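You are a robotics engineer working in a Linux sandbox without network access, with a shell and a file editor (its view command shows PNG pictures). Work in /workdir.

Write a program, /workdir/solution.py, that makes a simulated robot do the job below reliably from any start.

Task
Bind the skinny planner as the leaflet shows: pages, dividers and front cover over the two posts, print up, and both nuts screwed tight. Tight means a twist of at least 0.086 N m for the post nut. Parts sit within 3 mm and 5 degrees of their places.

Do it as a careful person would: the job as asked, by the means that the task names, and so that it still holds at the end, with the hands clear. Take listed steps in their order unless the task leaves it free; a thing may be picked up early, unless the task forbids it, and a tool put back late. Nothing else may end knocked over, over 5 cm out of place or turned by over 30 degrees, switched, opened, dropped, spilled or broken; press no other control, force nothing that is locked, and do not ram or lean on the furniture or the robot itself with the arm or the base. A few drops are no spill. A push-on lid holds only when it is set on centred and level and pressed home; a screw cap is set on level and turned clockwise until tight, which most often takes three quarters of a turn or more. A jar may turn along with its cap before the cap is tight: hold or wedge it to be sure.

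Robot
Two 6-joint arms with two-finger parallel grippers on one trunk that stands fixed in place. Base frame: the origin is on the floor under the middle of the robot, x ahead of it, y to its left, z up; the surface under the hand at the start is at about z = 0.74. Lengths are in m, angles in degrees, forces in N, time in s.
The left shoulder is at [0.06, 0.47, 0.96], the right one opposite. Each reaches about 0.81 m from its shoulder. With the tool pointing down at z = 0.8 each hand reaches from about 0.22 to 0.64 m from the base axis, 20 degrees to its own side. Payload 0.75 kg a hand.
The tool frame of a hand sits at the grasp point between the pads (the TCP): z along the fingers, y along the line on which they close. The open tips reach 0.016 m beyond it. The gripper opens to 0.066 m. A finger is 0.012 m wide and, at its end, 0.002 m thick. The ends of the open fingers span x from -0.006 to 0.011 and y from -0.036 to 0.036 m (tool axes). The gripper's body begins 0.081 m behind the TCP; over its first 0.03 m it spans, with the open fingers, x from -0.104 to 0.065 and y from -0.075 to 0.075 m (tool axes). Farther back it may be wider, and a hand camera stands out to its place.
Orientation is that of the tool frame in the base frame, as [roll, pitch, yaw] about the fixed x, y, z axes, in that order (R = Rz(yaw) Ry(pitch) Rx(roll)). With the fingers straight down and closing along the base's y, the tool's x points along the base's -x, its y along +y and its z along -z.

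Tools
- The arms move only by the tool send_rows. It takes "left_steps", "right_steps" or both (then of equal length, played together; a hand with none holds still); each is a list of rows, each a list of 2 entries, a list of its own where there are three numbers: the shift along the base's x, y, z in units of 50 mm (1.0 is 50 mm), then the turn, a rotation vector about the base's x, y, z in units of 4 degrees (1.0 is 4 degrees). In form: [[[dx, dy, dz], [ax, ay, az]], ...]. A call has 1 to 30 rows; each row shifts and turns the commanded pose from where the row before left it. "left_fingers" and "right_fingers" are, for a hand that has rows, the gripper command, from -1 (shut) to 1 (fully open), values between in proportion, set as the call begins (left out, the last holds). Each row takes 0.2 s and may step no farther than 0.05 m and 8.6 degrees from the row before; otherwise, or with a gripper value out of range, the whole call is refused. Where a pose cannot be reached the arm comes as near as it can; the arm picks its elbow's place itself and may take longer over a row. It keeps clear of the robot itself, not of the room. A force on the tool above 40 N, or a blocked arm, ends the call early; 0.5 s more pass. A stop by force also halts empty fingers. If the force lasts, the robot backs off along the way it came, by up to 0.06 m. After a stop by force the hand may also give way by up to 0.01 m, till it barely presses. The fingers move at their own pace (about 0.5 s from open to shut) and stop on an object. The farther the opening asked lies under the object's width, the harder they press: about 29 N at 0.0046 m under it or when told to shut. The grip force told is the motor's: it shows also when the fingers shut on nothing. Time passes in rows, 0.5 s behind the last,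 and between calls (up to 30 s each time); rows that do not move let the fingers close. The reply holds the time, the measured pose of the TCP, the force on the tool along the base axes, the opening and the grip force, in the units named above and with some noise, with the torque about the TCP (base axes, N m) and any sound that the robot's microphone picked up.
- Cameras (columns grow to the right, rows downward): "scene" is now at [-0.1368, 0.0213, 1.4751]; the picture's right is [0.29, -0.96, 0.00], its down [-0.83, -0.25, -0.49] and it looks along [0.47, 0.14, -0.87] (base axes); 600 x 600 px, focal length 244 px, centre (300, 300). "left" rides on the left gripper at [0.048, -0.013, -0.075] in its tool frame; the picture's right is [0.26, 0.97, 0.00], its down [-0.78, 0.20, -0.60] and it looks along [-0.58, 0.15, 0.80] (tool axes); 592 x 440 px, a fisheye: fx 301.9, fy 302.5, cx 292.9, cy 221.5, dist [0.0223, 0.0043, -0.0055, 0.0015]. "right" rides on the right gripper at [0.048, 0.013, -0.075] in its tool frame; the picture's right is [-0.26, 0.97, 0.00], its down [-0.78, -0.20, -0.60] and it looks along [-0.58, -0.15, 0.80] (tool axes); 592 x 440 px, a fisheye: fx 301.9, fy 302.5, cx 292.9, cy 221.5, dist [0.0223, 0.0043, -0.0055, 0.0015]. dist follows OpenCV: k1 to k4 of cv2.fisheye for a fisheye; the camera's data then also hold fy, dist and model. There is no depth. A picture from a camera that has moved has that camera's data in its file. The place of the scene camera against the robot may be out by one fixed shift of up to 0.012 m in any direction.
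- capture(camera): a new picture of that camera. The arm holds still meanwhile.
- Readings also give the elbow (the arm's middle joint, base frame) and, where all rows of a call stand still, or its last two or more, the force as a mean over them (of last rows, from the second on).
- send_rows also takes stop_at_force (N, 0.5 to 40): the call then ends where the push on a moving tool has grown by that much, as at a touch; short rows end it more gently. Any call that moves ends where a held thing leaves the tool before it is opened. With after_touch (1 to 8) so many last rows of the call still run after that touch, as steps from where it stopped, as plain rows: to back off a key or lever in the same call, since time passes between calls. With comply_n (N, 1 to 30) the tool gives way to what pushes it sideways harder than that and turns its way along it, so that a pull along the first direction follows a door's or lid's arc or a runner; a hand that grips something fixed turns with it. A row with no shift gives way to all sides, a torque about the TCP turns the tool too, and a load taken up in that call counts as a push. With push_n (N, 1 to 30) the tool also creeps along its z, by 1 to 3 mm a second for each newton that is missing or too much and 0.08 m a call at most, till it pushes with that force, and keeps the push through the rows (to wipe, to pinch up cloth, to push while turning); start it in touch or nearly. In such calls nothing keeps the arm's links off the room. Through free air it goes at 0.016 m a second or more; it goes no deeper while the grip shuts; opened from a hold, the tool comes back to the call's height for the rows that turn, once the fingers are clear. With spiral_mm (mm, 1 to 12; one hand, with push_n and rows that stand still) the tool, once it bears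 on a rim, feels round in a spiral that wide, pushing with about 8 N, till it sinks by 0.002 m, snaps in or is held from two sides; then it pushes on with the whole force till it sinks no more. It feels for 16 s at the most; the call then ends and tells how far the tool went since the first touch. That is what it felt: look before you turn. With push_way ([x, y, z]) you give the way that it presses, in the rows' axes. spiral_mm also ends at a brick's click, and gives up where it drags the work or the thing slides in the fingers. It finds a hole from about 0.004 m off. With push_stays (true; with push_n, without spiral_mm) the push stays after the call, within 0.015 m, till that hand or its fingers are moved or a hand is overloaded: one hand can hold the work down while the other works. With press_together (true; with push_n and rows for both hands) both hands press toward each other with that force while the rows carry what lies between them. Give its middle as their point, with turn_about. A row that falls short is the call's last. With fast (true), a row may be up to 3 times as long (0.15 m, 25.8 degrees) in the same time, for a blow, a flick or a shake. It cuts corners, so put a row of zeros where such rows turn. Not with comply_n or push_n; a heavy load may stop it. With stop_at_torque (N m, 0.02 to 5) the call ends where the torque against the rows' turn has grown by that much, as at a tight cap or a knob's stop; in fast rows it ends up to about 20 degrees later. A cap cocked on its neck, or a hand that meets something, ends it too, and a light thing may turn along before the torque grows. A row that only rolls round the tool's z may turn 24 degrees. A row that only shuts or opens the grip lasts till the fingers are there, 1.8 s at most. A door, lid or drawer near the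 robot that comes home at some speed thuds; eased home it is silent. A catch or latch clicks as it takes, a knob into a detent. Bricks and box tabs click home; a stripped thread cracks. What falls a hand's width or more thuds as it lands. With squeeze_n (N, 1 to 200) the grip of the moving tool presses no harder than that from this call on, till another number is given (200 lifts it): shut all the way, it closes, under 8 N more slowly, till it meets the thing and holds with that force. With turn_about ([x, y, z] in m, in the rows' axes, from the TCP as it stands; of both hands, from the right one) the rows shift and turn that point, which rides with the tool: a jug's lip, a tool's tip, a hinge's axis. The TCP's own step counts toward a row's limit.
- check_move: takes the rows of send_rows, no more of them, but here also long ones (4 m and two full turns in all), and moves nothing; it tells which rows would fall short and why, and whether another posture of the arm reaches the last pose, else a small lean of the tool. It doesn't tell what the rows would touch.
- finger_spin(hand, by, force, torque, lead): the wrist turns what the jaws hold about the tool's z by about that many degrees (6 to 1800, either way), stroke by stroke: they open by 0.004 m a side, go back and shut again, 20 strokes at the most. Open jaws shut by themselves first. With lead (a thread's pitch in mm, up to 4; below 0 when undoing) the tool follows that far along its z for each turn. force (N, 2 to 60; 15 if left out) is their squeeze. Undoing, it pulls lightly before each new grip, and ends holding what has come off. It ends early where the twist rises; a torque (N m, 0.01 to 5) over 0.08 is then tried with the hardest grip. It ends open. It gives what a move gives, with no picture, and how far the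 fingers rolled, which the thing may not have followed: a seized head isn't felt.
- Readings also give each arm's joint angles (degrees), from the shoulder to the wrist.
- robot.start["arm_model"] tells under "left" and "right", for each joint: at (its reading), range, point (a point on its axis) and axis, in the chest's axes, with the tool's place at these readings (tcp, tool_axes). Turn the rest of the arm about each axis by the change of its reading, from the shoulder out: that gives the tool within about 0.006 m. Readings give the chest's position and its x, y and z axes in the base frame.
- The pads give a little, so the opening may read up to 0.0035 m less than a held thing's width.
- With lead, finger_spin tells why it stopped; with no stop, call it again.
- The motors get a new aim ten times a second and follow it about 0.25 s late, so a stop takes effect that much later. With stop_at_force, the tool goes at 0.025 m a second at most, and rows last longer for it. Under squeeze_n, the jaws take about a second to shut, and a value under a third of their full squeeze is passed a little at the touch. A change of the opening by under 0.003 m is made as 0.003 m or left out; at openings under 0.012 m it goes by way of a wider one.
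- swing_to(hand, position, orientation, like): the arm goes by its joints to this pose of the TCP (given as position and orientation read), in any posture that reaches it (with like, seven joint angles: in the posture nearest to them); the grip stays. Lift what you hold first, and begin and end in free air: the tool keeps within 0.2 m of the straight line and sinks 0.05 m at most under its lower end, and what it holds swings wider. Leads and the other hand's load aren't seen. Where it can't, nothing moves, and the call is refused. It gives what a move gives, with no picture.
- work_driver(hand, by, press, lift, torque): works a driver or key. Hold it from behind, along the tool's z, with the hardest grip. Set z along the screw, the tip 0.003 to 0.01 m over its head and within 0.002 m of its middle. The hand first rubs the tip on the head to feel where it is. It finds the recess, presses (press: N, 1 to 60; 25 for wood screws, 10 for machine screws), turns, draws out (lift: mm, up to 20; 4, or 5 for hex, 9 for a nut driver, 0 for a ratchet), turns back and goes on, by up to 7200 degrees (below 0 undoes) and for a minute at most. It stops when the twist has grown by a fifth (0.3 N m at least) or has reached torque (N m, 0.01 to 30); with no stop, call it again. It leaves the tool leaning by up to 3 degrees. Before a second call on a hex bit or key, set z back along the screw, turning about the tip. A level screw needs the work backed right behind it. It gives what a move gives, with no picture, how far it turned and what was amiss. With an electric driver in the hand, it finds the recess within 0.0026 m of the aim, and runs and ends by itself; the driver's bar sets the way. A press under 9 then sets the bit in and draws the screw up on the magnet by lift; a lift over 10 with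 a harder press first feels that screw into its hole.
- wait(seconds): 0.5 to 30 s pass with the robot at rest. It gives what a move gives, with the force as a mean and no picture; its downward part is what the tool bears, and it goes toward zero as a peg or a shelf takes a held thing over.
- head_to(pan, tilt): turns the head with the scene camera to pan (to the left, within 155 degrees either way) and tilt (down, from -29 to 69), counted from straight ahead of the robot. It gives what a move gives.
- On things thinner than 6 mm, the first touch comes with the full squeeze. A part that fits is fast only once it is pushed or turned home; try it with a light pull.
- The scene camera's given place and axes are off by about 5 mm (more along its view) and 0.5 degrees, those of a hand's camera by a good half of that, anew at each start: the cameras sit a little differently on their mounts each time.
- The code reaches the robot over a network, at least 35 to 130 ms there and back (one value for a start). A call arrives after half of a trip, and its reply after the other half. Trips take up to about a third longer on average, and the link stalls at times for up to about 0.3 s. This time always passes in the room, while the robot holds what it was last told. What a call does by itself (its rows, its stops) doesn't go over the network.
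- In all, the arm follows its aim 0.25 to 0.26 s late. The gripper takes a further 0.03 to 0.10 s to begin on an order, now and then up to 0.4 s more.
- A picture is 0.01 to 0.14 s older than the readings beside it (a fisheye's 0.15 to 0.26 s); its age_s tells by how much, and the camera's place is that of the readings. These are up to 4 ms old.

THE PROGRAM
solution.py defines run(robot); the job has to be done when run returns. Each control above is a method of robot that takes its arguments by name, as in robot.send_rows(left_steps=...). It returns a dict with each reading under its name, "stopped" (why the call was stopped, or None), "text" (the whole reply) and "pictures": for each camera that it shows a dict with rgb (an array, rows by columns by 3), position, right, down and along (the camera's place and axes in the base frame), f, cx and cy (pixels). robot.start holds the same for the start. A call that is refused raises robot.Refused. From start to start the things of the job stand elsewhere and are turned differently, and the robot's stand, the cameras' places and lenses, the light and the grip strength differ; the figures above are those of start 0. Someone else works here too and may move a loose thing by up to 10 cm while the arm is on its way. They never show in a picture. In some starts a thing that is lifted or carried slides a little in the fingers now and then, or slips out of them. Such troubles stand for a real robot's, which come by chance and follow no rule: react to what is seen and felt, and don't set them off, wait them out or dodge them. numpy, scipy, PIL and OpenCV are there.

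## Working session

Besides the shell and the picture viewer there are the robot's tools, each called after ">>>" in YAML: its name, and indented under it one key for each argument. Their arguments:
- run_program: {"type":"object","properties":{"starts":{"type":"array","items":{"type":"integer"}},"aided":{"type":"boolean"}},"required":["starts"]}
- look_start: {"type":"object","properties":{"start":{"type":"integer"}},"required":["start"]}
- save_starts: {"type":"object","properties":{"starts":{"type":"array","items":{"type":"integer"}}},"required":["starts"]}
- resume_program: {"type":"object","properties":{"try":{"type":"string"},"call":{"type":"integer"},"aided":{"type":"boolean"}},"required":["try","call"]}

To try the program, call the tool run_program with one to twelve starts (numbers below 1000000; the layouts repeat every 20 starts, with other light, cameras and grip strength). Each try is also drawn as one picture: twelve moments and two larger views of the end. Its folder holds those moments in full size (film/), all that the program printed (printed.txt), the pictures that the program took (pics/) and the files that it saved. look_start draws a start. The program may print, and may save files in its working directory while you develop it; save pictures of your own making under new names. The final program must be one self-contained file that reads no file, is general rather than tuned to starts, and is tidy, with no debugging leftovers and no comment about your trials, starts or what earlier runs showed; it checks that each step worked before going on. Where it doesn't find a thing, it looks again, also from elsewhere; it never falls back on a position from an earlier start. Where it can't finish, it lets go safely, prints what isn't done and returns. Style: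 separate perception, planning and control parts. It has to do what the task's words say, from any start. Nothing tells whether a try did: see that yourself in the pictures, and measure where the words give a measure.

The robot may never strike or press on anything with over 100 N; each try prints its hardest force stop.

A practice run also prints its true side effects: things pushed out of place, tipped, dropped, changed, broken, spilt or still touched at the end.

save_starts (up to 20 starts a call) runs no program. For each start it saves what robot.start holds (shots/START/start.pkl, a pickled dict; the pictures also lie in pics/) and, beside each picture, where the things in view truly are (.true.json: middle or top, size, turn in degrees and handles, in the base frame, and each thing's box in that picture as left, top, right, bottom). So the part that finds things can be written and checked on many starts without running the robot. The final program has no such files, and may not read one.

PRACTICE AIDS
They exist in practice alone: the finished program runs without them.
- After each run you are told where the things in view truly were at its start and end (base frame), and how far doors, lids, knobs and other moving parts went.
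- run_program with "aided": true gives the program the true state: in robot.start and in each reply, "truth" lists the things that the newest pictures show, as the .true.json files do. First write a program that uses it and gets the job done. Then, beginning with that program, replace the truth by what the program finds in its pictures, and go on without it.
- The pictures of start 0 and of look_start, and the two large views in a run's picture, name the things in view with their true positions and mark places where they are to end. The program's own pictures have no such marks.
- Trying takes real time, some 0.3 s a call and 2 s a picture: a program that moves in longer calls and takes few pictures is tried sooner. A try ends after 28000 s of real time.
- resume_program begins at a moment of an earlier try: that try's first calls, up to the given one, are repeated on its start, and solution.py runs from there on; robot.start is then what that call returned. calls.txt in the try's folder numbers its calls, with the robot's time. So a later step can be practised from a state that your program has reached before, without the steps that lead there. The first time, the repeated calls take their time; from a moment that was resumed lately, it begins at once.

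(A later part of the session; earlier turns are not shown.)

```bash
cd /workdir && ls src dev runs | head -100 && cat src/j_task.py
```

```text
dev:
an1.py
an10.py
an11.py
an12.py
an13.py
an14.py
an2.py
an3.py
an4.py
an5.py
an6.py
an7.py
an8.py
an9.py
base0.py
build.py
calls.py
cases
cases.py
col_a.pkl
col_b.pkl
cum.py
drift.py
ed.py
finger.py
geom.py
kin0.py
lab.py
lay.py
lint.py
load.py
meas.py
mont.py
mounts.py
nutcases.pkl
nutrows.pkl
nuts.py
nv.sh
nv2.py
picks.py
rec.py
replay.py
replay_tray.py
sheets.py
stops.py
sw.py
t_col.py
t_col2.py
t_col3.py
t_col4.py
t_col5.py
t_drop.py
t_drop2.py
t_far.py
t_holes.py
t_m2.py
t_m3.py
t_meas.py
t_meas2.py
t_nut.py
t_nut2.py
t_nut3.py
t_pl1.py
t_pl2.py
t_pl3.py
t_plan.py
t_scene.py
t_search.py
t_search2.py
t_tray.py
t_tray2.py
t_tray3.py
t_tz.py
t_wedge.py
trace.py
tv.sh
vis0.py
vis1.py
x1.py
x10.py
x11.py
x12.py
x2.py
x3.py
x4.py
x5.py
x6.py
x7.py
x8.py
x9.py
zs.py

runs:
002_start8
003_start0
004_start4
005_start4
006_start9
007_start9
# ======================================================================================
# Control: the job
# ======================================================================================

@dataclass
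class Load:
    """A part in the hand, with the tool's pose in its frame and the place that it came from."""
    part: Part
    grip: np.ndarray
    origin: np.ndarray


class Binder(Crew):
    """Does the job step by step. Each step checks its result and raises Setback if it's amiss."""
    ATTEMPTS = 10
    SHEET_SQUEEZE, FULL_SQUEEZE = 15, 200
    PLANNER_VIEWS = [shift(-25 * MM, -85 * MM), shift(-10 * MM, 70 * MM)]

    def __init__(self, robot):
        super().__init__(robot)
        self.builder = None
        self.load = None
        self.is_planner_lost = False
        self.twist_stops = {}
        self.nuts_tight = set()

    # ---- Taking and putting down

    def is_allowed(self, part, leg):
        """Whether the robot would let the arms go through a leg and the one after it."""
        if leg.onward is not None and not self.is_allowed(part, leg.onward):
            return False
        start, end = (spot @ grip_at(part, leg.hold, full_depth(part)) for spot in (leg.start, leg.end))
        return self.use(leg.arm).accepts(lifted(start), start, lifted(start), lifted(end), end)

    def choose_leg(self, part, place, goal, visited):
        arms = [arm for arm in self.arms if arm.model.landmarks]
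        legs = plan_route(self.bench, self.builder, arms, part, place, goal, visited)
        return next((leg for leg in legs if self.is_allowed(part, leg)), None)

    def approach(self, part, goal, visited):
        """Brings a hand above the part, ready for the next leg of its way; gives that leg and the picture."""
        for place in self.whereabouts(part):
            for is_measured in (False, True, True, True):
                leg = self.choose_leg(part, place, goal, visited)
                if leg is None:
                    place = None if is_measured else self.inspect(part, place)
                else:
                    leg.arm.travel(leg.start @ grip_at(part, leg.hold, full_depth(part)))
                    picture = leg.arm.look()
                    place = self.measure(picture, part, leg.start)
                    if place is not None and is_near(place, leg.start, 10 * MM, 5 * DEG):
                        leg.start = place
                        return leg, picture
                if place is None:
                    break
        raise Setback(f"the {part.name} can't be found or reached")

    def pick(self, part, leg):
        """Takes the part. Where the ground leaves little room, the fingertips come down on it."""
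        arm, place = self.arm, leg.start
        depth = free_depth(self.bench, part, place, leg.hold)
        grip, deeper = (grip_at(part, leg.hold, depth + more) for more in (0, 2 * MM))
        touches = depth < 4 * MM and self.bench.bears(place @ deeper, opening_for(part))
        grip = deeper if touches else grip
        goal = place @ grip
        self.load = Load(part, grip, place)
        arm.grip(opening_for(part))
        arm.move(place @ shift(z=27 * MM) @ grip, pace=8 * MM, rest=1, trust=0.7)
        arm.move(place @ shift(z=14 * MM) @ grip, pace=4 * MM, rest=1, trust=0.5)
        if part is NUT or (depth < 4 * MM and not touches):
            arm.settle(arm.angles_for(goal), lambda: is_near(arm.tool, goal, 1.3 * MM))
        else:
            arm.move(goal, pace=3 * MM, rest=1, trust=0.0)
        if abs((arm.tool - goal)[2, 3]) > 4.5 * MM or apart(arm.tool, goal) > (4 if part is NUT else 8) * MM:
            raise Setback(f"the fingers didn't get down round the {part.name}")
        grip[[0, 2], 3] = (inverse(place) @ arm.tool)[[0, 2], 3]
        arm.grip(0, squeeze_n=self.FULL_SQUEEZE if part is NUT else self.SHEET_SQUEEZE)
        if not arm.holds(part):
            raise Setback(f"the fingers didn't close on the {part.name}")
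        arm.rise()

    def look_with_load(self):
        """Measures how the load sits in the fingers, and gives the picture with the load masked.

        A nut can be too dark to measure there; it's then taken to sit as it did.
        """
        arm, load = self.arm, self.load
        picture = arm.look()
        fit = sight_held(picture, load.part, arm.tool @ inverse(load.grip))
        if not arm.holds(load.part) or fit is None and load.part is not NUT:
            raise Setback(f"the {load.part.name} isn't in the fingers as it was taken")
        if fit is not None:
            load.grip = inverse(fit.place) @ arm.tool
        hide_part(picture, load.part, arm.tool @ inverse(load.grip))
        return picture

    def let_go(self):
        self.arm.grip(self.arm.opening + 20 * MM)
        self.load = None
        self.arm.rise()
        self.arm.grip(FULL_OPENING)

    def lower_and_let_go(self, place, gap):
        """Lets the load go `gap` above its place, or higher where the fingertips need the room."""
        part, goal = self.load.part, place @ self.load.grip
        rise = max(gap, 0.5 * MM - self.bench.headroom(goal, part))
        self.arm.move(shift(z=rise) @ goal, pace=3 * MM, rest=2, trust=0.0)
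        self.bench.places[part].insert(0, place)
        self.let_go()

    def put_down(self, place):
        self.arm.move(shift(z=14 * MM) @ place @ self.load.grip, pace=8 * MM)
        self.lower_and_let_go(place, 1 * MM)

    def fetch(self, part, goal):
        """Gets the part into the builder's hand, by way of a relay where it's out of that arm's reach.

        Tells whether it did; it doesn't for a sheet that turns out to be on the posts already.
        """
        visited = []
        for _ in range(4):
            leg, picture = self.approach(part, goal, visited)
            if part is not NUT and self.note_if_bound(picture, part, leg.start):
                return False
            self.pick(part, leg)
            if leg.onward is None:
                return True
            visited.append(leg.start)
            self.arm.travel(leg.end @ self.load.grip)
            self.look_with_load()
            self.put_down(leg.end)
        raise Setback(f"the {part.name} doesn't get nearer to the planner")

    def recover(self):
        """Frees the hand: a part that it still holds goes back, a lost one is expected under it."""
        arm, load, bench = self.arm, self.load, self.bench
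        if load is not None:
            below = bench.landing(load.part, arm.tool @ inverse(load.grip))
            if arm.holds(load.part):
                spots = [bench.resting_pose(load.part, load.origin), *bench.relay_spots(load.part)]
                spots = (spot for spot in spots if spot is not None and strain(arm.model, spot @ load.grip) < np.inf)
                spot = next(spots, below)
                arm.travel(spot @ load.grip)
                return self.put_down(spot)
            self.lost_at[load.part] = below
        if arm is not None and (load is not None or arm.opening < FULL_OPENING - 3 * MM):
            self.let_go()

    # ---- The planner

    def sight_planner(self, picture):
        """Measures the planner anew, and tells whether the picture shows it about where it was."""
        bench, known = self.bench, self.bench.planner
        fit = sight_stack(picture, bench.top, known)
        self.is_planner_lost = fit is None
        if fit is not None:
            bench.note_planner(self.learn_from(picture, fit, bench.stack_z))
        return fit is not None and is_near(bench.planner, known, 12 * MM, 6 * DEG)

    def find_planner_if_lost(self):
        if self.is_planner_lost:
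            self.is_planner_lost = False
            self.bench.note_planner(self.find(self.bench.top))

    def make_room(self):
        """Slides the planner away from the trunk where the hand would have no room to turn over a post."""
        bench = self.bench
        lack = NEAREST_POST_X - min(post[0, 3] for post in bench.posts())
        if lack <= 0:
            return
        arm, way = self.use(self.builder), shift(lack + 20 * MM)
        grips = [grip_at(bench.top, end, 12 * MM) for end in ENDS]
        grip = min(grips, key=lambda grip: strain(arm.model, bench.planner @ grip))
        arm.travel(bench.planner @ grip)
        if not self.sight_planner(arm.look()):
            raise Setback("the planner isn't where it was")
        arm.move(shift(z=14 * MM) @ bench.planner @ grip, pace=8 * MM)
        arm.move(bench.planner @ grip, pace=3 * MM, rest=1, trust=0.0)
        arm.grip(0, squeeze_n=self.SHEET_SQUEEZE)
        if not arm.holds(bench.top):
            raise Setback("the fingers didn't close on the planner")
        arm.move(way @ arm.tool, pace=4 * MM, rest=1, trust=0.0)
        bench.planner = way @ bench.planner
        self.let_go()
        if not self.sight_planner(arm.look()):
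            raise Setback("the planner didn't get to where it was slid")

    def post_frame(self, picture, posts, must_see):
        """The planner's frame at the height of the posts' ends, with these posts where the picture shows them.

        Where it doesn't show them, they are taken to be in the middle of their holes, unless they must be seen.
        """
        frame = shift(z=POST_TOP_Z - self.bench.stack_z) @ self.bench.planner
        fit = sight_posts(picture, frame, posts)
        return levelled(fit.place) if fit.support > 0.5 else None if must_see else frame

    # ---- The sheets

    def note_if_bound(self, picture, part, place):
        """Tells whether the sheet lies flat on the others with both posts in its holes, and notes it."""
        seat = at_height(self.bench.planner, self.bench.stack_z + part.thickness)
        rise = (place - seat)[2, 3]
        if not is_near(place, seat, 20 * MM, 20 * DEG) or abs(rise) > 2 * MM or tilt_of(place) > 3 * DEG:
            return False
        enough = 0.3 if is_near(place, seat, 4 * MM, 3 * DEG) else 0.5
        if sight_posts(picture, levelled(place, POST_TOP_Z + rise), POSTS).support < enough:
            return False
        self.bench.bind(part, place)
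        return True

    def thread_sheet(self):
        """Brings the held sheet's holes over the posts and lets it down onto the planner."""
        arm, load, bench = self.arm, self.load, self.bench
        holes, blind_looks = POSTS - [0, 0, load.part.thickness], 0
        for _ in range(7):
            tool = at_height(bench.planner, POST_TOP_Z + load.part.thickness) @ load.grip
            views = [tool @ view for view in self.PLANNER_VIEWS if strain(arm.model, tool @ view) < np.inf] or [tool]
            arm.travel(views[blind_looks % len(views)])
            picture = self.look_with_load()
            if abs(load.grip[2, 1]) > np.sin(4 * DEG):
                raise Setback(f"the {load.part.name} sits askew between the fingers")
            frame = self.post_frame(picture, POSTS, blind_looks < 2) if self.sight_planner(picture) else None
            if frame is None:
                blind_looks += 1
                continue
            above = frame @ shift(z=load.part.thickness)
            arm.set_on(shift(z=-2 * MM) @ above @ load.grip, carry(inverse(load.grip), holes))
            self.look_with_load()
            depths = frame[2, 3] - carry(arm.tool @ inverse(load.grip), holes)[:, 2]
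            is_on_stack = carry(arm.tool, finger_ends(arm.opening))[:, 2].min() < bench.stack_z + 1.5 * MM
            if depths.min() > 1.8 * MM and (depths.mean() > 3.2 * MM or is_on_stack):
                seat = at_height(above, bench.planner[2, 3] + load.part.thickness)
                return self.lower_and_let_go(seat, 2.5 * MM)
        raise Setback(f"the {load.part.name} didn't go onto the posts")

    def press_home(self, part):
        """Pushes a sheet that hangs on the posts down them, with the fingertips between its holes."""
        arm, bench = self.arm, self.bench
        seat = at_height(bench.planner @ shift(*POSTS.mean(0)), bench.stack_z + part.thickness)
        tools = [seat @ flat_pose(0, 0, 0, yaw * DEG) @ grip_at(part, shift(3 * MM), 0) for yaw in (90, -90)]
        tool = min(tools, key=lambda tool: strain(arm.model, tool))
        view = arm.tool
        arm.grip(24 * MM)
        arm.travel(tool)
        arm.move(shift(z=14 * MM) @ tool, pace=8 * MM, rest=1, trust=0.5)
        arm.move(tool, pace=2 * MM, rest=2, trust=0.0)
        arm.travel(view)
        arm.grip(FULL_OPENING)

    def bind_sheet(self, part):
        bench = self.bench
        self.find_planner_if_lost()
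        if not self.fetch(part, at_height(bench.planner, POST_TOP_Z + part.thickness)):
            return
        self.thread_sheet()
        for attempt in range(3):
            picture = self.arm.look()
            place = self.measure(picture, part, bench.places[part][0])
            if place is not None and self.note_if_bound(picture, part, place):
                return
            if attempt == 2 or place is None or not bench.hangs_on_posts(part, place):
                raise Setback(f"the {part.name} doesn't lie flat on the planner")
            self.press_home(part)

    # ---- The nuts

    def view_of_post(self, post, tool, attempt):
        """A pose above the tool's from which the camera sees a post and most of the planner."""
        centre = self.bench.planner[:2, 3] * 0.4 + self.bench.posts()[post][:2, 3] * 0.6
        above = pose(tool[:3, :3], [*centre, TRAVEL_Z + (10 + 15 * (attempt % 2)) * MM])
        return above @ shift(x=-25 * MM)

    def set_nut(self, post):
        """Sets the held nut on a post, down to the start of the thread."""
        arm, load, bench = self.arm, self.load, self.bench
        for attempt in range(7):
            goal = nut_goal(arm.model, bench.posts()[post]) @ load.grip
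            arm.travel(self.view_of_post(post, goal, attempt))
            picture = self.look_with_load()
            frame = self.post_frame(picture, POSTS[[post]], attempt < 2) if self.sight_planner(picture) else None
            if frame is None:
                continue
            aside = flat_pose(0, 0, 0, attempt * 120 * DEG) @ shift(0.6 * MM * (attempt > 1))
            end = frame @ shift(*POSTS[post]) @ aside
            goal = at_height(nut_goal(arm.model, end), end[2, 3] + NUT.thickness - 2 * MM) @ load.grip
            arm.set_on(goal, carry(inverse(load.grip), [[0, 0, -NUT.thickness]]))
            if (arm.tool - goal)[2, 3] > -1 * MM:
                arm.wiggle()
            if (arm.tool - goal)[2, 3] < -0.2 * MM:
                self.load, bench.thread_left[post], self.twist_stops[post] = None, THREAD_ANGLE, 0
                return
        raise Setback("the nut didn't go onto its post")

    def nut_place(self, post):
        """Where the nut is on its post, going by the thread that is left."""
        gap = THREAD_LENGTH * max(self.bench.thread_left[post], 0) / THREAD_ANGLE
        return at_height(nut_goal(self.builder.model, self.bench.posts()[post]), NUT_SEAT_Z + gap)

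    def has_nut(self, post):
        """Looks whether a nut was set on a post and is there."""
        if post not in self.bench.thread_left:
            return False
        arm = self.use(self.builder)
        for attempt in range(4):
            arm.travel(self.view_of_post(post, self.nut_place(post) @ DOWN, attempt))
            picture = arm.look()
            if self.sight_planner(picture) and shows_nut(picture, self.nut_place(post)):
                return True
        if self.is_planner_lost:
            raise Setback("the planner isn't where it was")
        del self.bench.thread_left[post]
        return False

    def straddle_nut(self, post, stroke):
        """Brings the open fingers down round a nut on its post, and tells whether they have it between their pads."""
        arm, bench = self.arm, self.bench
        angles = arm.angles_for(stroke_stance(arm.model, bench.planner, post, stroke) @ STROKE_GRIP)
        arm.grip(opening_for(NUT))
        arm.roll(angles[5] - arm.angles[5])
        arm.run_up(angles, 0.6)
        for _ in range(4):
            arm.relax()
            picture = arm.look()
            fit = sight_round_post(picture, bench.top, bench.planner, POSTS[post])
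            top = self.nut_place(post)[2, 3]
            if fit is None or not shows_nut(picture, at_height(fit.place @ shift(*POSTS[post]), top)):
                return False
            bench.note_planner(fit.place)
            nut = sight_nut_face(picture, self.nut_place(post))
            stance = stroke_stance(arm.model, bench.planner, post, stroke)
            tool = pose(stance[:3, :3], [*nut[:2, 3], NUT_SEAT_Z + fit.place[2, 3] - bench.stack_z]) @ STROKE_GRIP
            if (np.abs(inverse(tool) @ arm.tool)[:3, 3] < STROKE_LEEWAY).all():
                return True
            arm.settle(arm.angles_for(tool), lambda: is_near(arm.tool, tool, 1.3 * MM))
        arm.relax()
        return True

    def face_nut(self, post, stroke):
        """Gets ready for a stroke, with a look from above if the planner has moved since the last."""
        if not (self.straddle_nut(post, stroke) or self.has_nut(post) and self.straddle_nut(post, stroke)):
            raise Setback("the nut isn't between the fingers")

    def turn_nut(self, post, stroke, home=None):
        """One clockwise stroke with the nut; tells whether the twist has ended it.

        A stroke drags the planner along a little. Given a home, the post is drawn back towards it.
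        """
        arm, bench = self.arm, self.bench
        arm.grip(0, squeeze_n=self.FULL_SQUEEZE)
        if not arm.holds(NUT):
            raise Setback("the fingers didn't close on the nut on its post")
        gripped = arm.tool
        if stroke.bears_on_cover:
            arm.grip(NUT.width + 4 * MM)
            arm.move(shift(z=STROKE_DEPTH - NUT.thickness - 1 * MM) @ arm.tool, pace=1.5 * MM, trust=0.0)
        arm.press(stroke.press)
        if stroke.bears_on_cover:
            arm.grip(0)
        start = arm.angles[5]
        is_stopped = arm.twist(stroke.angle, stroke.step, stroke.torque)
        bench.thread_left[post] -= start - arm.angles[5]
        bench.turned_nut = post
        arm.relax()
        if home is not None:
            way = np.clip((home - bench.posts()[post] + gripped - arm.tool)[:2, 3], -12 * MM, 12 * MM)
            if np.linalg.norm(way) > 6 * MM:
                arm.move(shift(*way) @ arm.tool, pace=3 * MM, rest=1, trust=0.0)
                arm.relax()
            bench.planner = shift(*(arm.tool - gripped)[:2, 3]) @ bench.planner
        arm.grip(NUT.width + 6 * MM)
        arm.move(shift(z=9 * MM) @ arm.tool, trust=0.0)
        return is_stopped

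    def run_down(self, post, home):
        """Spins the nut down its thread till it's nearly seated, or till the twist keeps rising."""
        left, stops = self.bench.thread_left, 0
        for _ in range(12):
            if left[post] < 120 * DEG or stops == 2:
                return
            self.face_nut(post, RUN_DOWN)
            stroke = replace(RUN_DOWN, angle=min(RUN_DOWN.angle, left[post] - 90 * DEG))
            stops = stops + 1 if self.turn_nut(post, stroke, home) else 0
        raise Setback("the planner turns along with the nut")

    def tighten(self, post):
        """Turns the nut on till the twist has ended two strokes, then twice with all that the grip can give.

        With the fingertips pressing the stack, the nut goes about three quarters of a turn past its seat.
        A stroke in which the planner turns along doesn't count, and the press is raised.
        """
        left, stops, press, full_twists = self.bench.thread_left, self.twist_stops, SNUG_UP.press, 0
        self.face_nut(post, SNUG_UP)
        while full_twists < 2:
            if left[post] < -900 * DEG or press > 32:
                raise Setback("the nut doesn't get tight")
            stroke = SNUG_UP if left[post] > -180 * DEG else FEEL_FOR_END if stops[post] < 2 else FULL_TWIST
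            is_stopped = self.turn_nut(post, replace(stroke, press=press))
            counted = left[post]
            self.face_nut(post, SNUG_UP)
            if left[post] > counted + 8 * DEG:
                press += 3
            else:
                stops[post] += is_stopped and stroke is FEEL_FOR_END
                full_twists += stroke is FULL_TWIST

    def fit_nut(self, post):
        self.find_planner_if_lost()
        self.make_room()
        home = self.bench.posts()[post]
        if not self.has_nut(post):
            self.fetch(NUT, nut_goal(self.builder.model, home))
            self.set_nut(post)
            self.turn_nut(post, CATCH_THREAD)
            if not self.has_nut(post):
                raise Setback("the nut didn't stay on its post")
        self.run_down(post, home)
        self.tighten(post)
        if not self.has_nut(post):
            raise Setback("the nut isn't on its post")
        self.nuts_tight.add(post)

    # ---- The whole job

    def meet_planner(self):
        """Finds the back cover. The arm next to it will build the planner."""
        self.bench.planner = self.calibrate(BACK_COVER)
        self.builder = self.arm

    def meet_sheet(self, part):
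        """Finds a sheet that hasn't been seen yet, and what lies round it."""
        if not self.bench.places[part]:
            self.bench.places[part] = [self.calibrate(part)]
            self.survey(self.bench.places[part][0])

    def persist(self, step, *arguments):
        """Tries a step till it works, and tells whether it did."""
        for _ in range(self.ATTEMPTS):
            try:
                self.recover()
                step(*arguments)
                return True
            except (Setback, self.robot.Refused) as setback:
                print(f"Setback: {setback}.")
        return False

    def work(self):
        steps = [(self.meet_planner,)]
        steps += [(step, part) for step in (self.meet_sheet, self.bind_sheet) for part in LEAFLET_ORDER]
        if all(self.persist(*step) for step in steps):
            for post in range(len(POSTS)):
                self.persist(self.fit_nut, post)
        self.persist(self.park)

    def undone(self):
        sheets = [f"the {part.name} not bound" for part in LEAFLET_ORDER if part not in self.bench.bound]
        return sheets + [f"nut {post + 1} not tight" for post in range(len(POSTS)) if post not in self.nuts_tight]


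def run(robot):
    binder = Binder(robot)
    binder.work()
    undone = binder.undone()
    print("Not done: " + ", ".join(undone) + "." if undone else "The planner is bound and both nuts are tight.")
```

```bash
cd /workdir && cat src/g_plan.py src/h_arm.py
```

```text
# ======================================================================================
# Planning: what lies where, and the ways to move it
# ======================================================================================

class Bench:
    """What is known to be on the table: loose parts, trays, and the planner, by its top sheet's pose."""

    def __init__(self):
        self.places = {part: [] for part in [*LEAFLET_ORDER, NUT]}
        self.trays = []
        self.planner = None
        self.bound = [BACK_COVER]
        self.thread_left = {}
        self.turned_nut = None

    @property
    def top(self):
        return self.bound[-1]

    @property
    def stack_z(self):
        return TABLE_Z + sum(part.thickness for part in self.bound)

    def usual_height(self, part):
        if part is self.top:
            return self.stack_z
        return (TRAY_FLOOR_Z if part is NUT else RAIL_Z) + part.thickness

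    def bind(self, part, place):
        self.bound.append(part)
        self.places[part] = []
        self.planner = levelled(place, self.stack_z)

    def note_planner(self, place):
        """Notes the planner's pose. What it has turned along with a nut is still left of that nut's thread."""
        if self.turned_nut is not None:
            self.thread_left[self.turned_nut] += wrapped(yaw_of(self.planner) - yaw_of(place))
        self.planner, self.turned_nut = levelled(place, self.stack_z), None

    def note_tray(self, tray):
        self.trays = [other for other in self.trays if apart(other, tray) > 0.2] + [tray]

    def is_before_leaflet(self, place):
        """Whether a place is on this side of the leaflet, which stands behind the trays and shows the same parts."""
        return place[0, 3] < np.mean([tray[0, 3] for tray in self.trays] or [0.39]) + 0.17

    def posts(self):
        return [at_height(self.planner @ shift(*post), POST_TOP_Z) for post in POSTS]

    def is_at_post(self, nut):
        """Whether what looks like a loose nut is more likely a post, or the nut on it."""
        return any(apart(nut, end) < (25 if post in self.thread_left else 10) * MM
                   for post, end in enumerate(self.posts()))

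    def hangs_on_posts(self, part, place):
        """Whether a sheet is in line with the planner and lower than if it lay on the posts' ends."""
        is_in_line = is_near(levelled(place, self.stack_z), self.planner, 4 * MM, 4 * DEG)
        return is_in_line and carry(place, POSTS)[:, 2].max() - part.thickness < POST_TOP_Z - 1 * MM

    def is_on_sheet(self, points):
        """Whether any of the points lies over a loose sheet."""
        return any((np.abs(carry(inverse(sheet), points)[:, :2]) < [70 * MM, 32 * MM]).all(1).any()
                   for part in LEAFLET_ORDER for sheet in self.places[part])

    def solids(self):
        """Everything on the table as boxes: the pose of the top face, its length and its width."""
        for tray, (x, y, length, width, z) in product(self.trays, TRAY_BOXES):
            yield at_height(tray @ shift(x * MM, y * MM), z), length * MM, width * MM
        for part, places in self.places.items():
            for place in places:
                yield place, part.length, part.width
        yield self.planner, self.top.length, self.top.width
        for post in self.posts():
            yield post, 2 * HOLE_RADIUS, 2 * HOLE_RADIUS

    def ground(self, points, margin=0.0):
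        """The height of the highest thing within `margin` of each point."""
        heights = np.full(len(points), TABLE_Z)
        for face, length, width in self.solids():
            tops = face[2, 3] - (points[:, :2] - face[:2, 3]) @ face[:2, 2] / face[2, 2]
            local = (np.c_[points[:, :2], tops] - face[:3, 3]) @ face[:3, :2]
            inside = (np.abs(local) < np.array([length, width]) / 2 + margin).all(1)
            heights[inside] = np.maximum(heights, tops)[inside]
        return heights

    def headroom(self, tool, part):
        """How far the fingertips stay above the ground while they close on a part or leave it."""
        tips = [carry(tool, finger_ends(opening)) for opening in np.linspace(part.width, opening_for(part), 3)]
        return (np.tile(tips[0][:, 2], 3) - self.ground(np.vstack(tips), 3 * MM)).min()

    def bears(self, tool, opening):
        """Whether the ground would stop the fingertips before the tool got there."""
        tips = carry(tool, finger_ends(opening))
        return (tips[:, 2] < self.ground(tips)).any()

    def landing(self, part, place):
        """A level pose on the highest thing under the part."""
        points = NUT.underside(place) if part is NUT else carry(place, part.footprint)
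        return levelled(place, self.ground(points).max() + part.thickness)

    def resting_pose(self, part, place):
        """How the part would lie if it were put down there; None where it wouldn't lie still and clear."""
        place = levelled(place)
        points = NUT.underside(place) if part is NUT else carry(place, part.footprint)
        for others, clearance in ((self.places[NUT], 25 * MM), ([self.planner], 80 * MM)):
            if any(np.linalg.norm(points[:, :2] - other[:2, 3], axis=1).min() < clearance for other in others):
                return None
        if self.is_on_sheet(points[np.abs(carry(inverse(place), points)[:, 0]) < 8 * MM]):
            return None
        heights = self.ground(points)
        if part is NUT:
            is_flat = self.ground(points, 13 * MM).max() - heights.min() < 1 * MM
            return at_height(place, heights.max() + NUT.thickness) if is_flat else None
        terms = np.c_[np.ones(len(points)), part.footprint[:, :2]]
        planes = np.array([linprog([1, x * MM, y * MM], -terms, -heights, bounds=(None, None)).x
                           for x, y in ((8, 0), (-8, 8), (-8, -8))])
        z, slope_x, slope_y = planes.mean(0)
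        if np.ptp(terms @ planes.T, axis=1).max() > 1.5 * MM or np.hypot(slope_x, slope_y) > 0.22:
            return None
        return at_height(place, z) @ tipped(slope_y, -slope_x) @ shift(z=part.thickness)

    def relay_spots(self, part):
        """Places where a part can wait for its next grip: a nut between the arms, a sheet at the trays."""
        if part is NUT:
            spots = [shift(x * MM, y * MM) for x, y in product(range(245, 400, 30), range(-120, 121, 30))]
            spots.sort(key=lambda spot: np.hypot(spot[0, 3], abs(spot[1, 3]) + 0.55))
        else:
            along = [(-72, 74), (-72, 86), (-110, 175), (-70, 175), (-30, 175)]
            across = [(-90, 100), (-90, 114), (15, 43), (-185, 100)]
            spots = [flat_pose(x * MM, side * y * MM, 0, yaw) for places, yaw in ((along, 0), (across, np.pi / 2))
                     for (x, y), side in product(places, (1, -1))]
            spots = [tray @ spot @ end for tray, spot, end in product(self.trays, TRAY_SLOTS + spots, ENDS)]
        spots = [self.resting_pose(part, spot) for spot in spots]
        return [spot for spot in spots if spot is not None][:12 if part is NUT else None]


TRAVEL_Z = 0.816
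NEAREST_FINGER_X = 0.212
NEAREST_POST_X = 0.27
LEANS = np.arange(-30, 31, 7.5) * DEG
RELAY_COST = 2.5


def lifted(tool):
    """The pose above, at which the hand and its load pass over everything."""
    return at_height(tool, max(tool[2, 3], TRAVEL_Z + 40 * MM * np.sin(tilt_of(tool @ DOWN))))


def opening_for(part):
    return min(part.width + 36 * MM, FULL_OPENING)


def full_depth(part):
    """How far the fingertips should reach below a part's top."""
    return (8 if part in (NUT, LEAFLET_ORDER[-1]) else 10) * MM


def grip_at(part, hold, depth):
    """The tool's pose in the part's frame."""
    middle = part.thickness / 2
    return shift(z=-middle) @ hold @ shift(z=TIP_DEPTH + middle - depth) @ DOWN


def free_depth(bench, part, place, hold):
    """The depth of grip that the ground round the part leaves room for."""
    headroom = bench.headroom(place @ grip_at(part, hold, full_depth(part)), part)
    return full_depth(part) + min(0, headroom - (1.5 if part is NUT else 0.5) * MM)


def holds(part, leans):
    """The ways to hold a part, each with its cost: upright and by the middle is best."""
    slides, ends = ([1.5], [np.eye(4)]) if part is NUT else ((0, -20, 20, -36, 36), ENDS)
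    return [(abs(lean) / (10 * DEG) + abs(slide) / 10, shift(slide * MM) @ end @ tipped(0, lean))
            for lean, slide, end in product(leans, slides, ends)]


def stances(part, place):
    """The poses that a part at this place may be taken to have: a nut is round."""
    if part is not NUT:
        return [place]
    return [flat_pose(*place[:3, 3], yaw) for yaw in np.arange(0, 360, 30) * DEG]


def strain(model, tool):
    """How awkward a low pose of the tool and the pose above it are; infinite if they won't do."""
    too_near = carry(tool, finger_ends(FULL_OPENING))[:, 0].min() < NEAREST_FINGER_X
    leans_out = carry(tool, HAND_BODY)[:, 0].max() > tool[0, 3] + 135 * MM
    low = None if too_near or leans_out else model.reach(tool)
    high = None if low is None else model.reach(lifted(tool))
    if high is None or abs(high[5] - low[5]) > np.pi:
        return np.inf
    leeway = min(model.leeway(low), model.leeway(high)) / DEG
    return max(0, 10 / leeway - 1) + 0.1 * abs(low[5]) if leeway > 2 else np.inf


@dataclass
class Leg:
    """One arm's way of taking a part from one place to another."""
    cost: float
    arm: object
    hold: np.ndarray
    start: np.ndarray
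    end: np.ndarray
    onward: "Leg" = None


def plan_legs(bench, arm, part, place, ends, leans, enough):
    """The cheapest few ways for an arm to take the part from its place to one of the ends."""
    legs = []
    for cost, hold in sorted(holds(part, leans), key=lambda option: option[0]):
        if len(legs) >= enough and cost > legs[enough - 1].cost:
            break
        grip = grip_at(part, hold, full_depth(part))
        starts = [(strain(arm.model, start @ grip), start) for start in stances(part, place)]
        starts = [(effort, start) for effort, start in starts if effort < np.inf]
        if not starts:
            continue
        end_effort, end = min(((strain(arm.model, end @ grip), end) for end in ends), key=lambda pair: pair[0])
        for effort, start in starts if end_effort < np.inf else []:
            depth = free_depth(bench, part, start, hold)
            if depth > 0:
                shallowness = (full_depth(part) - depth) / (2 * MM)
                legs.append(Leg(cost + effort + end_effort + shallowness, arm, hold, start, end))
        legs.sort(key=lambda leg: leg.cost)
    return legs[:enough]


def plan_route(bench, builder, arms, part, place, goal, visited):
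    """Yields first legs of the part's way to its goal, best first: straight there or by a new relay."""
    def last_legs(start, enough):
        return plan_legs(bench, builder, part, start, [goal], [0] if part is NUT else LEANS, enough)

    legs = last_legs(place, 4)
    yield from (leg for leg in legs if leg.cost < RELAY_COST)
    legs = [leg for leg in legs if leg.cost >= RELAY_COST]
    for spot in bench.relay_spots(part):
        if all(apart(spot, other) > 30 * MM for other in [place, *visited]):
            for onward, arm in product(last_legs(spot, 1), arms):
                for leg in plan_legs(bench, arm, part, place, stances(part, spot), LEANS, 3 if part is NUT else 1):
                    legs.append(replace(leg, cost=leg.cost + RELAY_COST + onward.cost, onward=onward))
    yield from sorted(legs, key=lambda leg: leg.cost)


def nut_goal(model, post, roll=133 * DEG):
    """The nut's pose on top of a post, turned so that the wrist is rolled back for a stroke."""
    for yaw in (0, np.pi):
        place = flat_pose(*post[:2, 3], POST_TOP_Z + NUT.thickness, yaw)
        angles = model.reach(place @ DOWN)
        if angles is not None:
            return place @ flat_pose(0, 0, 0, roll - angles[5])
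    return place


@dataclass
class Stroke:
    """One turn of the wrist with a nut: how far, in what steps, to what twist (N m) and under what press (N).

    The press keeps the planner from turning along. It goes through the nut, or through the
    fingertips where they bear on the cover, which leaves the whole grip for the twist.
    """
    angle: float
    step: float
    torque: float
    press: float
    bears_on_cover: bool = False


CATCH_THREAD = Stroke(270 * DEG, 22.5 * DEG, 0.06, 10)
RUN_DOWN = Stroke(334 * DEG, 22.5 * DEG, 0.06, 12)
SNUG_UP = Stroke(54 * DEG, 6 * DEG, 0.15, 16, bears_on_cover=True)
FEEL_FOR_END = replace(SNUG_UP, angle=30 * DEG, step=3 * DEG, torque=0.11)
FULL_TWIST = replace(FEEL_FOR_END, torque=0.4)
STROKE_DEPTH = 6 * MM
STROKE_GRIP = grip_at(NUT, shift(1.5 * MM), STROKE_DEPTH)
STROKE_LEEWAY = (2.2 * MM, 3 * MM, 2 * MM)


def stroke_stance(model, planner, post, stroke):
    """A seated nut's pose, turned as a stroke begins. Fingertips find the cover on either side along its spine."""
    end = planner @ shift(*POSTS[post])
    if not stroke.bears_on_cover:
        return at_height(nut_goal(model, end, stroke.angle / 2), NUT_SEAT_Z)
    places = [at_height(end @ flat_pose(0, 0, 0, yaw * DEG + stroke.angle / 2), NUT_SEAT_Z) for yaw in (90, -90)]
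    return min(places, key=lambda place: strain(model, place @ STROKE_GRIP))
# ======================================================================================
# Control: one arm
# ======================================================================================

class Setback(Exception):
    """A step didn't work out as planned."""


def take_picture(robot, camera, gains=1.0):
    return Picture(robot.capture(camera=camera)["pictures"][camera], gains)


class Arm:
    """Moves one hand to true poses and takes pictures with its camera.

    A joint trails its aim by its friction, so each aim leads the wanted angle by that much.
    """
    FRICTION = np.array([0.3, 0.8, 0.55, 0.3, 0.35, 0.45]) * DEG
    RUN_UP = np.array([1.5, 1.5, 1.5, 1.5, -1.5, 1.5]) * DEG
    STIFFNESS = np.array([200.0, 200, 200, 40, 40, 40])
    SHOULDER, WRIST = np.eye(6)[[1, 5]]

    def __init__(self, robot, hand):
        self.robot, self.hand = robot, hand
        start = robot.start
        chest = pose(nearest_rotation(np.array(start["chest axes"]).T), start["chest position"])
        self.chain = Chain(start["arm_model"][hand], chest)
        self.read(start)
        self.aim = solve_angles(self.chain.forward, pose(DOWN[:3, :3], start[hand + "_position"]), self.angles)[0]
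        self.grip(FULL_OPENING)
        self.bias = self.aim - self.angles
        picture = take_picture(robot, hand)
        self.gains = white_balance(picture)
        self.told_mount = inverse(self.chain.forward(self.angles)[0]) @ picture.pose
        self.model = ArmModel(self.chain, self.told_mount)
        self.mounts = []

    @property
    def tool(self):
        return self.model.tool(self.angles)

    def read(self, reply):
        reading = pose(Rotation.from_euler("xyz", reply[self.hand + "_orientation"], degrees=True).as_matrix(),
                       reply[self.hand + "_position"])
        joints = np.radians(reply[self.hand + "_joint angles"])[self.chain.real]
        self.angles = solve_angles(self.chain.forward, reading, joints)[0]
        self.opening = reply[self.hand + "_grip_width"]
        self.reply = reply

    def holds(self, part):
        return abs(self.opening - part.width + 1 * MM) < 3 * MM

    def look(self, learn_mount=False):
        """A picture taken at rest, with the camera's true pose and the fingers masked."""
        for _ in range(4):
            picture = take_picture(self.robot, self.hand, self.gains)
            reading = picture.pose @ inverse(self.told_mount)
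            at_rest = is_near(reading, self.chain.forward(self.angles)[0], 0.35 * MM)
            self.angles = solve_angles(self.chain.forward, reading, self.angles)[0]
            if at_rest:
                break
        mount = fit_mount(picture, reading, self.opening) if learn_mount else None
        if mount is not None:
            self.mounts.append(mount[:3, 3])
            self.model.mount = pose(self.told_mount[:3, :3], np.median(self.mounts, 0))
        picture.pose = self.model.camera(self.angles)
        hide_fingers(picture, self.model.camera_in_tool(), self.opening)
        return picture

    def rows(self, aims):
        poses = [self.chain.forward(aim)[0] for aim in [self.aim, *aims]]
        steps = [difference(to, start) for start, to in zip(poses, poses[1:])]
        rows = [[(step[:3] / (50 * MM)).tolist(), (step[3:] / (4 * DEG)).tolist()] for step in steps]
        return {self.hand + "_steps": rows}

    def short_steps(self, aims):
        """The aims, with more between them where a row would go too far. A mere roll may go farther."""
        steps = []
        for start, to in zip([self.aim, *aims], aims):
            if np.allclose(to[:5], start[:5], 0, 1e-7):
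                rows = abs(to[5] - start[5]) / (23 * DEG)
            else:
                step = difference(self.chain.forward(to)[0], self.chain.forward(start)[0])
                rows = max(np.linalg.norm(step[:3]) / (45 * MM), np.linalg.norm(step[3:]) / (7.5 * DEG))
            steps += list(np.linspace(start, to, int(rows) + 2)[1:])
        return steps

    def send(self, aims, **options):
        """Plays the joint aims, one to a row; tells whether they ran to their end."""
        aims = self.short_steps(aims)
        for first in range(0, len(aims), 30):
            batch = aims[first:first + 30]
            self.read(self.robot.send_rows(**self.rows(batch), **options))
            self.aim = batch[-1]
            if self.reply["stopped"] or "commanded pose is now" in self.reply["text"]:
                self.aim, self.bias = self.angles.copy(), np.zeros(6)
                return False
        return True

    def follow(self, path, rest=0, trust=1.0):
        """Takes the joints along a path. `trust` is how far the aim is then corrected by the readings."""
        lead = np.clip(self.aim - self.bias - self.angles, -self.FRICTION, self.FRICTION)
        aims = []
        for start, to in zip([self.angles, *path], path):
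            lead = np.clip(lead + 4 * (to - start), -self.FRICTION, self.FRICTION)
            aims.append(to + lead + self.bias)
        if not self.send(aims + aims[-1:] * rest):
            raise Setback(f"the {self.hand} arm fell short ({self.reply['stopped'] or 'out of reach'})")
        self.bias = self.bias + trust * (path[-1] - self.angles)

    def angles_for(self, goal):
        angles = self.model.reach(goal)
        if angles is None:
            raise Setback(f"the {self.hand} arm can't reach {np.round(goal[:3, 3], 3)}")
        return angles

    def move(self, *goals, pace=30 * MM, rest=0, trust=1.0):
        """Goes in straight lines through the goals, by at most `pace` a row."""
        path = [self.angles]
        for goal in goals:
            path += straight_path(self.model, path[-1], self.angles_for(goal), pace)
        self.follow(path[1:], rest, trust)

    def accepts(self, *goals):
        """Whether the robot would let the hand go through the goals."""
        path = [self.angles]
        for goal in goals:
            line = straight_path(self.model, path[-1], self.angles_for(goal), 50 * MM)
            path += line[::-(len(line) // (30 // len(goals)) + 1)][::-1]
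        reply = self.robot.check_move(**self.rows([angles + self.bias for angles in path[1:]]))
        return "every row is in reach" in reply["text"]

    def rise(self, rest=0):
        """Goes straight up to the height for travelling."""
        if lifted(self.tool)[2, 3] > self.tool[2, 3] + 8 * MM:
            above = solve_angles(self.model.forward, lifted(self.tool), self.angles)[0]
            self.follow(straight_path(self.model, self.angles, above, 10 * MM), rest)

    def travel(self, tool):
        """Goes to the pose above the given one and comes to rest there."""
        self.rise()
        self.move(lifted(tool), rest=3)

    def run_up(self, angles, trust):
        """Comes to the angles from above with all joints moving, which lands them most alike."""
        shares = (1, 1, 0.5, 0.25, 0.12, 0.05, 0)
        self.follow([angles - share * self.RUN_UP for share in shares], 3, trust)

    def settle(self, angles, is_there):
        """Runs up to the angles till the hand is there, or till it seems to rest on something."""
        bias = self.bias
        for trust in [0.6] + [0.4] * 11:
            self.run_up(angles, trust)
            if self.model.levers(angles) @ (self.bias - bias) < -6 * MM:
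                self.bias = bias
                return
            if is_there():
                return

    def set_on(self, goal, points):
        """Brings points of the load (in the tool frame) through where the goal has them, to 3 mm deeper.

        The last stretch is made by the shoulder alone, so that no other joint can slip.
        """
        angles = self.angles_for(goal)
        upward = self.SHOULDER / self.model.forward(angles)[1][2, 1]

        def height():
            return (self.tool - goal)[2, 3]

        def is_there():
            arrival = self.model.tool(self.angles - height() * upward)
            misses = np.linalg.norm((carry(arrival, points) - carry(goal, points))[:, :2], axis=1)
            return misses.max() < 0.5 * MM and height() > 2.7 * MM

        self.move(shift(z=22 * MM) @ goal)
        self.run_up(angles + 9 * MM * upward, 1.0)
        self.settle(angles + 5 * MM * upward, is_there)
        way = (height() + 3 * MM) * upward
        self.follow([self.angles - share * way for share in np.linspace(0.2, 1, 5)], 2, 0.0)

    def relax(self):
        """Takes the lead out of the aim, so that no joint is left on the verge of slipping."""
        self.send([self.angles + self.bias])

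    def wiggle(self):
        """Rolls the wrist to and fro, so that a load that is pressed on a chamfer slips down it."""
        self.send([self.aim + roll * DEG * self.WRIST for roll in (-20, -40, -40, -20, 0, 20, 30, 20, 0, 0, 0)])

    def roll(self, angle):
        self.send([self.aim + angle * self.WRIST] * 2)

    def twist(self, angle, step, torque):
        """Rolls the wrist clockwise, by `step` a row; tells whether the torque's growth has ended that."""
        angle = min(angle, self.aim[5] - self.chain.limits[5, 0] - 5 * DEG)
        count = int(np.ceil(angle / step))
        aims = [self.aim - self.WRIST * angle * min(row / count, 1) for row in range(1, count + 3)]
        is_stopped = not self.send(aims, stop_at_torque=torque)
        if is_stopped and "torque" not in str(self.reply["stopped"]):
            raise Setback(f"the {self.hand} wrist fell short ({self.reply['stopped'] or 'out of reach'})")
        return is_stopped

    def press(self, force):
        """Lets the soft joints press the tool down with a force, of which their friction takes a part."""
        give = force * self.chain.forward(self.angles)[1][2] / self.STIFFNESS
        self.send([self.angles + self.bias - give] * 3)

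    def fingers(self, opening):
        return {self.hand + "_fingers": float(np.clip(2 * opening / FULL_OPENING - 1, -1, 1))}

    def grip(self, opening, **options):
        self.send([self.aim] * 3, **self.fingers(opening), **options)
```

```bash
cd /workdir && cat src/i_find.py
```

```text
# ======================================================================================
# Control: finding things with both arms
# ======================================================================================

class Crew:
    """The two arms, of which one works while the other is parked, and what they have seen."""
    OVERVIEW_Z = 1.02
    SWEEP = [shift(x, y) for x, y in product((0.34, 0.46), (0.25, 0.0, 0.5, -0.25, 0.7))]
    CALIBRATION_VIEWS = [(0, 0, 0.84, 0), (0.02, 0.03, 0.816, 70), (0.02, -0.03, 0.816, -70), (0.03, 0, 0.816, 0)]

    def __init__(self, robot):
        self.robot = robot
        self.arms = [Arm(robot, hand) for hand in ("left", "right")]
        self.scene_gains = white_balance(Picture(robot.start["pictures"]["scene"]))
        self.at_work = list(self.arms)
        self.arm = None
        self.bench = Bench()
        self.lost_at = {}

    def park(self, but=None):
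        for arm in [arm for arm in self.at_work if arm is not but]:
            arm.travel(flat_pose(0.27, 0.85 * arm.chain.shoulder[1, 3], 0.97, 0) @ DOWN)
            self.at_work.remove(arm)

    def use(self, arm):
        self.park(but=arm)
        self.arm, self.at_work = arm, [arm]
        return arm

    def look_from(self, view, arm=None):
        """A picture with the tool at a pose, by the nearer arm if none is given; None if it's out of reach."""
        arm = arm or min(self.arms, key=lambda arm: apart(view, arm.chain.shoulder))
        if strain(arm.model, view) == np.inf or not self.use(arm).accepts(lifted(arm.tool), view):
            return None
        arm.travel(view)
        return arm.look(learn_mount=not arm.model.landmarks)

    def overview(self, centre):
        return self.look_from(flat_pose(max(centre[0, 3] - 0.085, 0.26), centre[1, 3], self.OVERVIEW_Z, 0) @ DOWN)

    def spot(self, picture, part, area):
        """Places where a picture from afar seems to show the part, other than those known."""
        bench = self.bench
        if part is NUT:
            places = [place for place in spot_nuts(picture, bench.usual_height(NUT), area) if not bench.is_at_post(place)
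                      and all(apart(place, other) > 20 * MM for other in bench.places[NUT])]
        else:
            places = spot_sheets(picture, part, bench.usual_height(part), area, PLAUSIBLE, part is not bench.top)
        return list(filter(bench.is_before_leaflet, places))

    def note_tray(self, picture, guesses):
        """Notes a tray near one of the guesses, and tells whether the picture shows one."""
        tray = spot_tray(picture, guesses)
        if tray is not None:
            self.bench.note_tray(tray)
        return tray is not None

    def survey(self, centre):
        """Notes the sheets that lie round a place, their tray and the nut in it."""
        picture, bench, area = self.overview(centre), self.bench, area_round(centre, 0.24)
        if picture is None:
            return
        for part in LEAFLET_ORDER:
            if not bench.places[part] and part not in bench.bound:
                bench.places[part] = spot_sheets(picture, part, bench.usual_height(part), area, SURE)[:1]
        sheets = [place for part in LEAFLET_ORDER for place in bench.places[part] if apart(place, centre) < 0.2]
        if self.note_tray(picture, [sheet @ inverse(slot) for sheet, slot in product([centre, *sheets], TRAY_SLOTS)]):
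            bench.places[NUT] += [place for place in self.spot(picture, NUT, area)
                                  if bench.ground(place[None, :3, 3], 3 * MM)[0] == TRAY_FLOOR_Z][:1]

    def learn_from(self, picture, fit, z):
        """Lets the arm learn from a sheet that lies level at a known height; gives the sheet's pose."""
        arm = self.arm
        if not arm.model.landmarks or tilt_of(fit.place) > 1.5 * DEG or abs(fit.place[2, 3] - z) > 3 * MM:
            return fit.place
        landmark = Landmark(levelled(fit.place, z), z)
        arm.model.learn(landmark, arm.angles, fit)
        picture.pose = arm.model.camera(arm.angles)
        return landmark.place

    def measure(self, picture, part, guess):
        """The pose of a part near the guess in a close picture; or None."""
        bench = self.bench
        if part is not NUT:
            fit = sight_sheet(picture, part, guess)
            if fit is None or not bench.is_before_leaflet(fit.place):
                return None
            if part is bench.top and (fit.support < SURE or bench.is_on_sheet(fit.place[None, :3, 3])):
                return None
            return self.learn_from(picture, fit, bench.usual_height(part))
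        for place in sight_nuts(picture, guess, 0.11):
            if bench.is_before_leaflet(place) and not bench.is_at_post(place):
                z = bench.ground(place[None, :3, 3])[0] + NUT.thickness
                return seen_at_height(picture, place, z) if place[2, 3] < z + 5 * MM else place
        return None

    def inspect(self, part, guess):
        picture = self.look_from(flat_pose(np.clip(guess[0, 3] + 0.01, 0.25, 0.46), guess[1, 3], 0.84, 0) @ DOWN)
        return None if picture is None else self.measure(picture, part, guess)

    def look_round(self, part, centre):
        """Yields the places of a part that an overview hints at and a close look bears out."""
        picture = self.overview(centre)
        if picture is None:
            return
        for known in [tray for tray in self.bench.trays if apart(tray, centre) < 0.17]:
            self.note_tray(picture, [known @ flat_pose(0, 0, 0, yaw * DEG) for yaw in (0, -5, 5, -10, 10)])
        for guess in self.spot(picture, part, area_round(centre, 0.2))[:2]:
            place = self.inspect(part, guess)
            if place is not None:
                yield place

    def hunt(self, part):
        """Yields the places of a part that may be anywhere, beginning with the head camera's hints."""
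        self.park()
        scene = take_picture(self.robot, "scene", self.scene_gains)
        for centre in self.spot(scene, part, WORK_AREA)[:2] + self.SWEEP:
            yield from self.look_round(part, centre)

    def whereabouts(self, part):
        """Yields places of a loose part: near where it was lost, where it was seen, then anywhere."""
        if part in self.lost_at:
            yield from self.look_round(part, self.lost_at.pop(part))
        known = self.bench.places[part]
        while known:
            place = known.pop(0)
            yield place
            yield from self.look_round(part, place)
        yield from self.hunt(part)

    def find(self, part):
        for place in self.hunt(part):
            return levelled(place, self.bench.usual_height(part))
        raise Setback(f"the {part.name} can't be found")

    def calibrate(self, part):
        """Finds a sheet and learns the errors of the arm next to it from several views; gives its pose."""
        place = self.find(part)
        arm, landmark = self.arm, Landmark(place, place[2, 3])
        for x, y, z, yaw in self.CALIBRATION_VIEWS:
            view = at_height(shift(x, y) @ flat_pose(*landmark.place[:3, 3], yaw * DEG), z) @ DOWN
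            if strain(arm.model, view) < np.inf and arm.accepts(view):
                arm.travel(view)
                fit = sight_sheet(arm.look(learn_mount=True), part, landmark.place)
                if fit is not None:
                    arm.model.learn(landmark, arm.angles, fit)
        if len(landmark.sightings) < 2 or arm.model.worst_miss(landmark) > 1.5 * MM:
            arm.model.forget(landmark)
            raise Setback(f"the views of the {part.name} don't agree")
        return landmark.place
```

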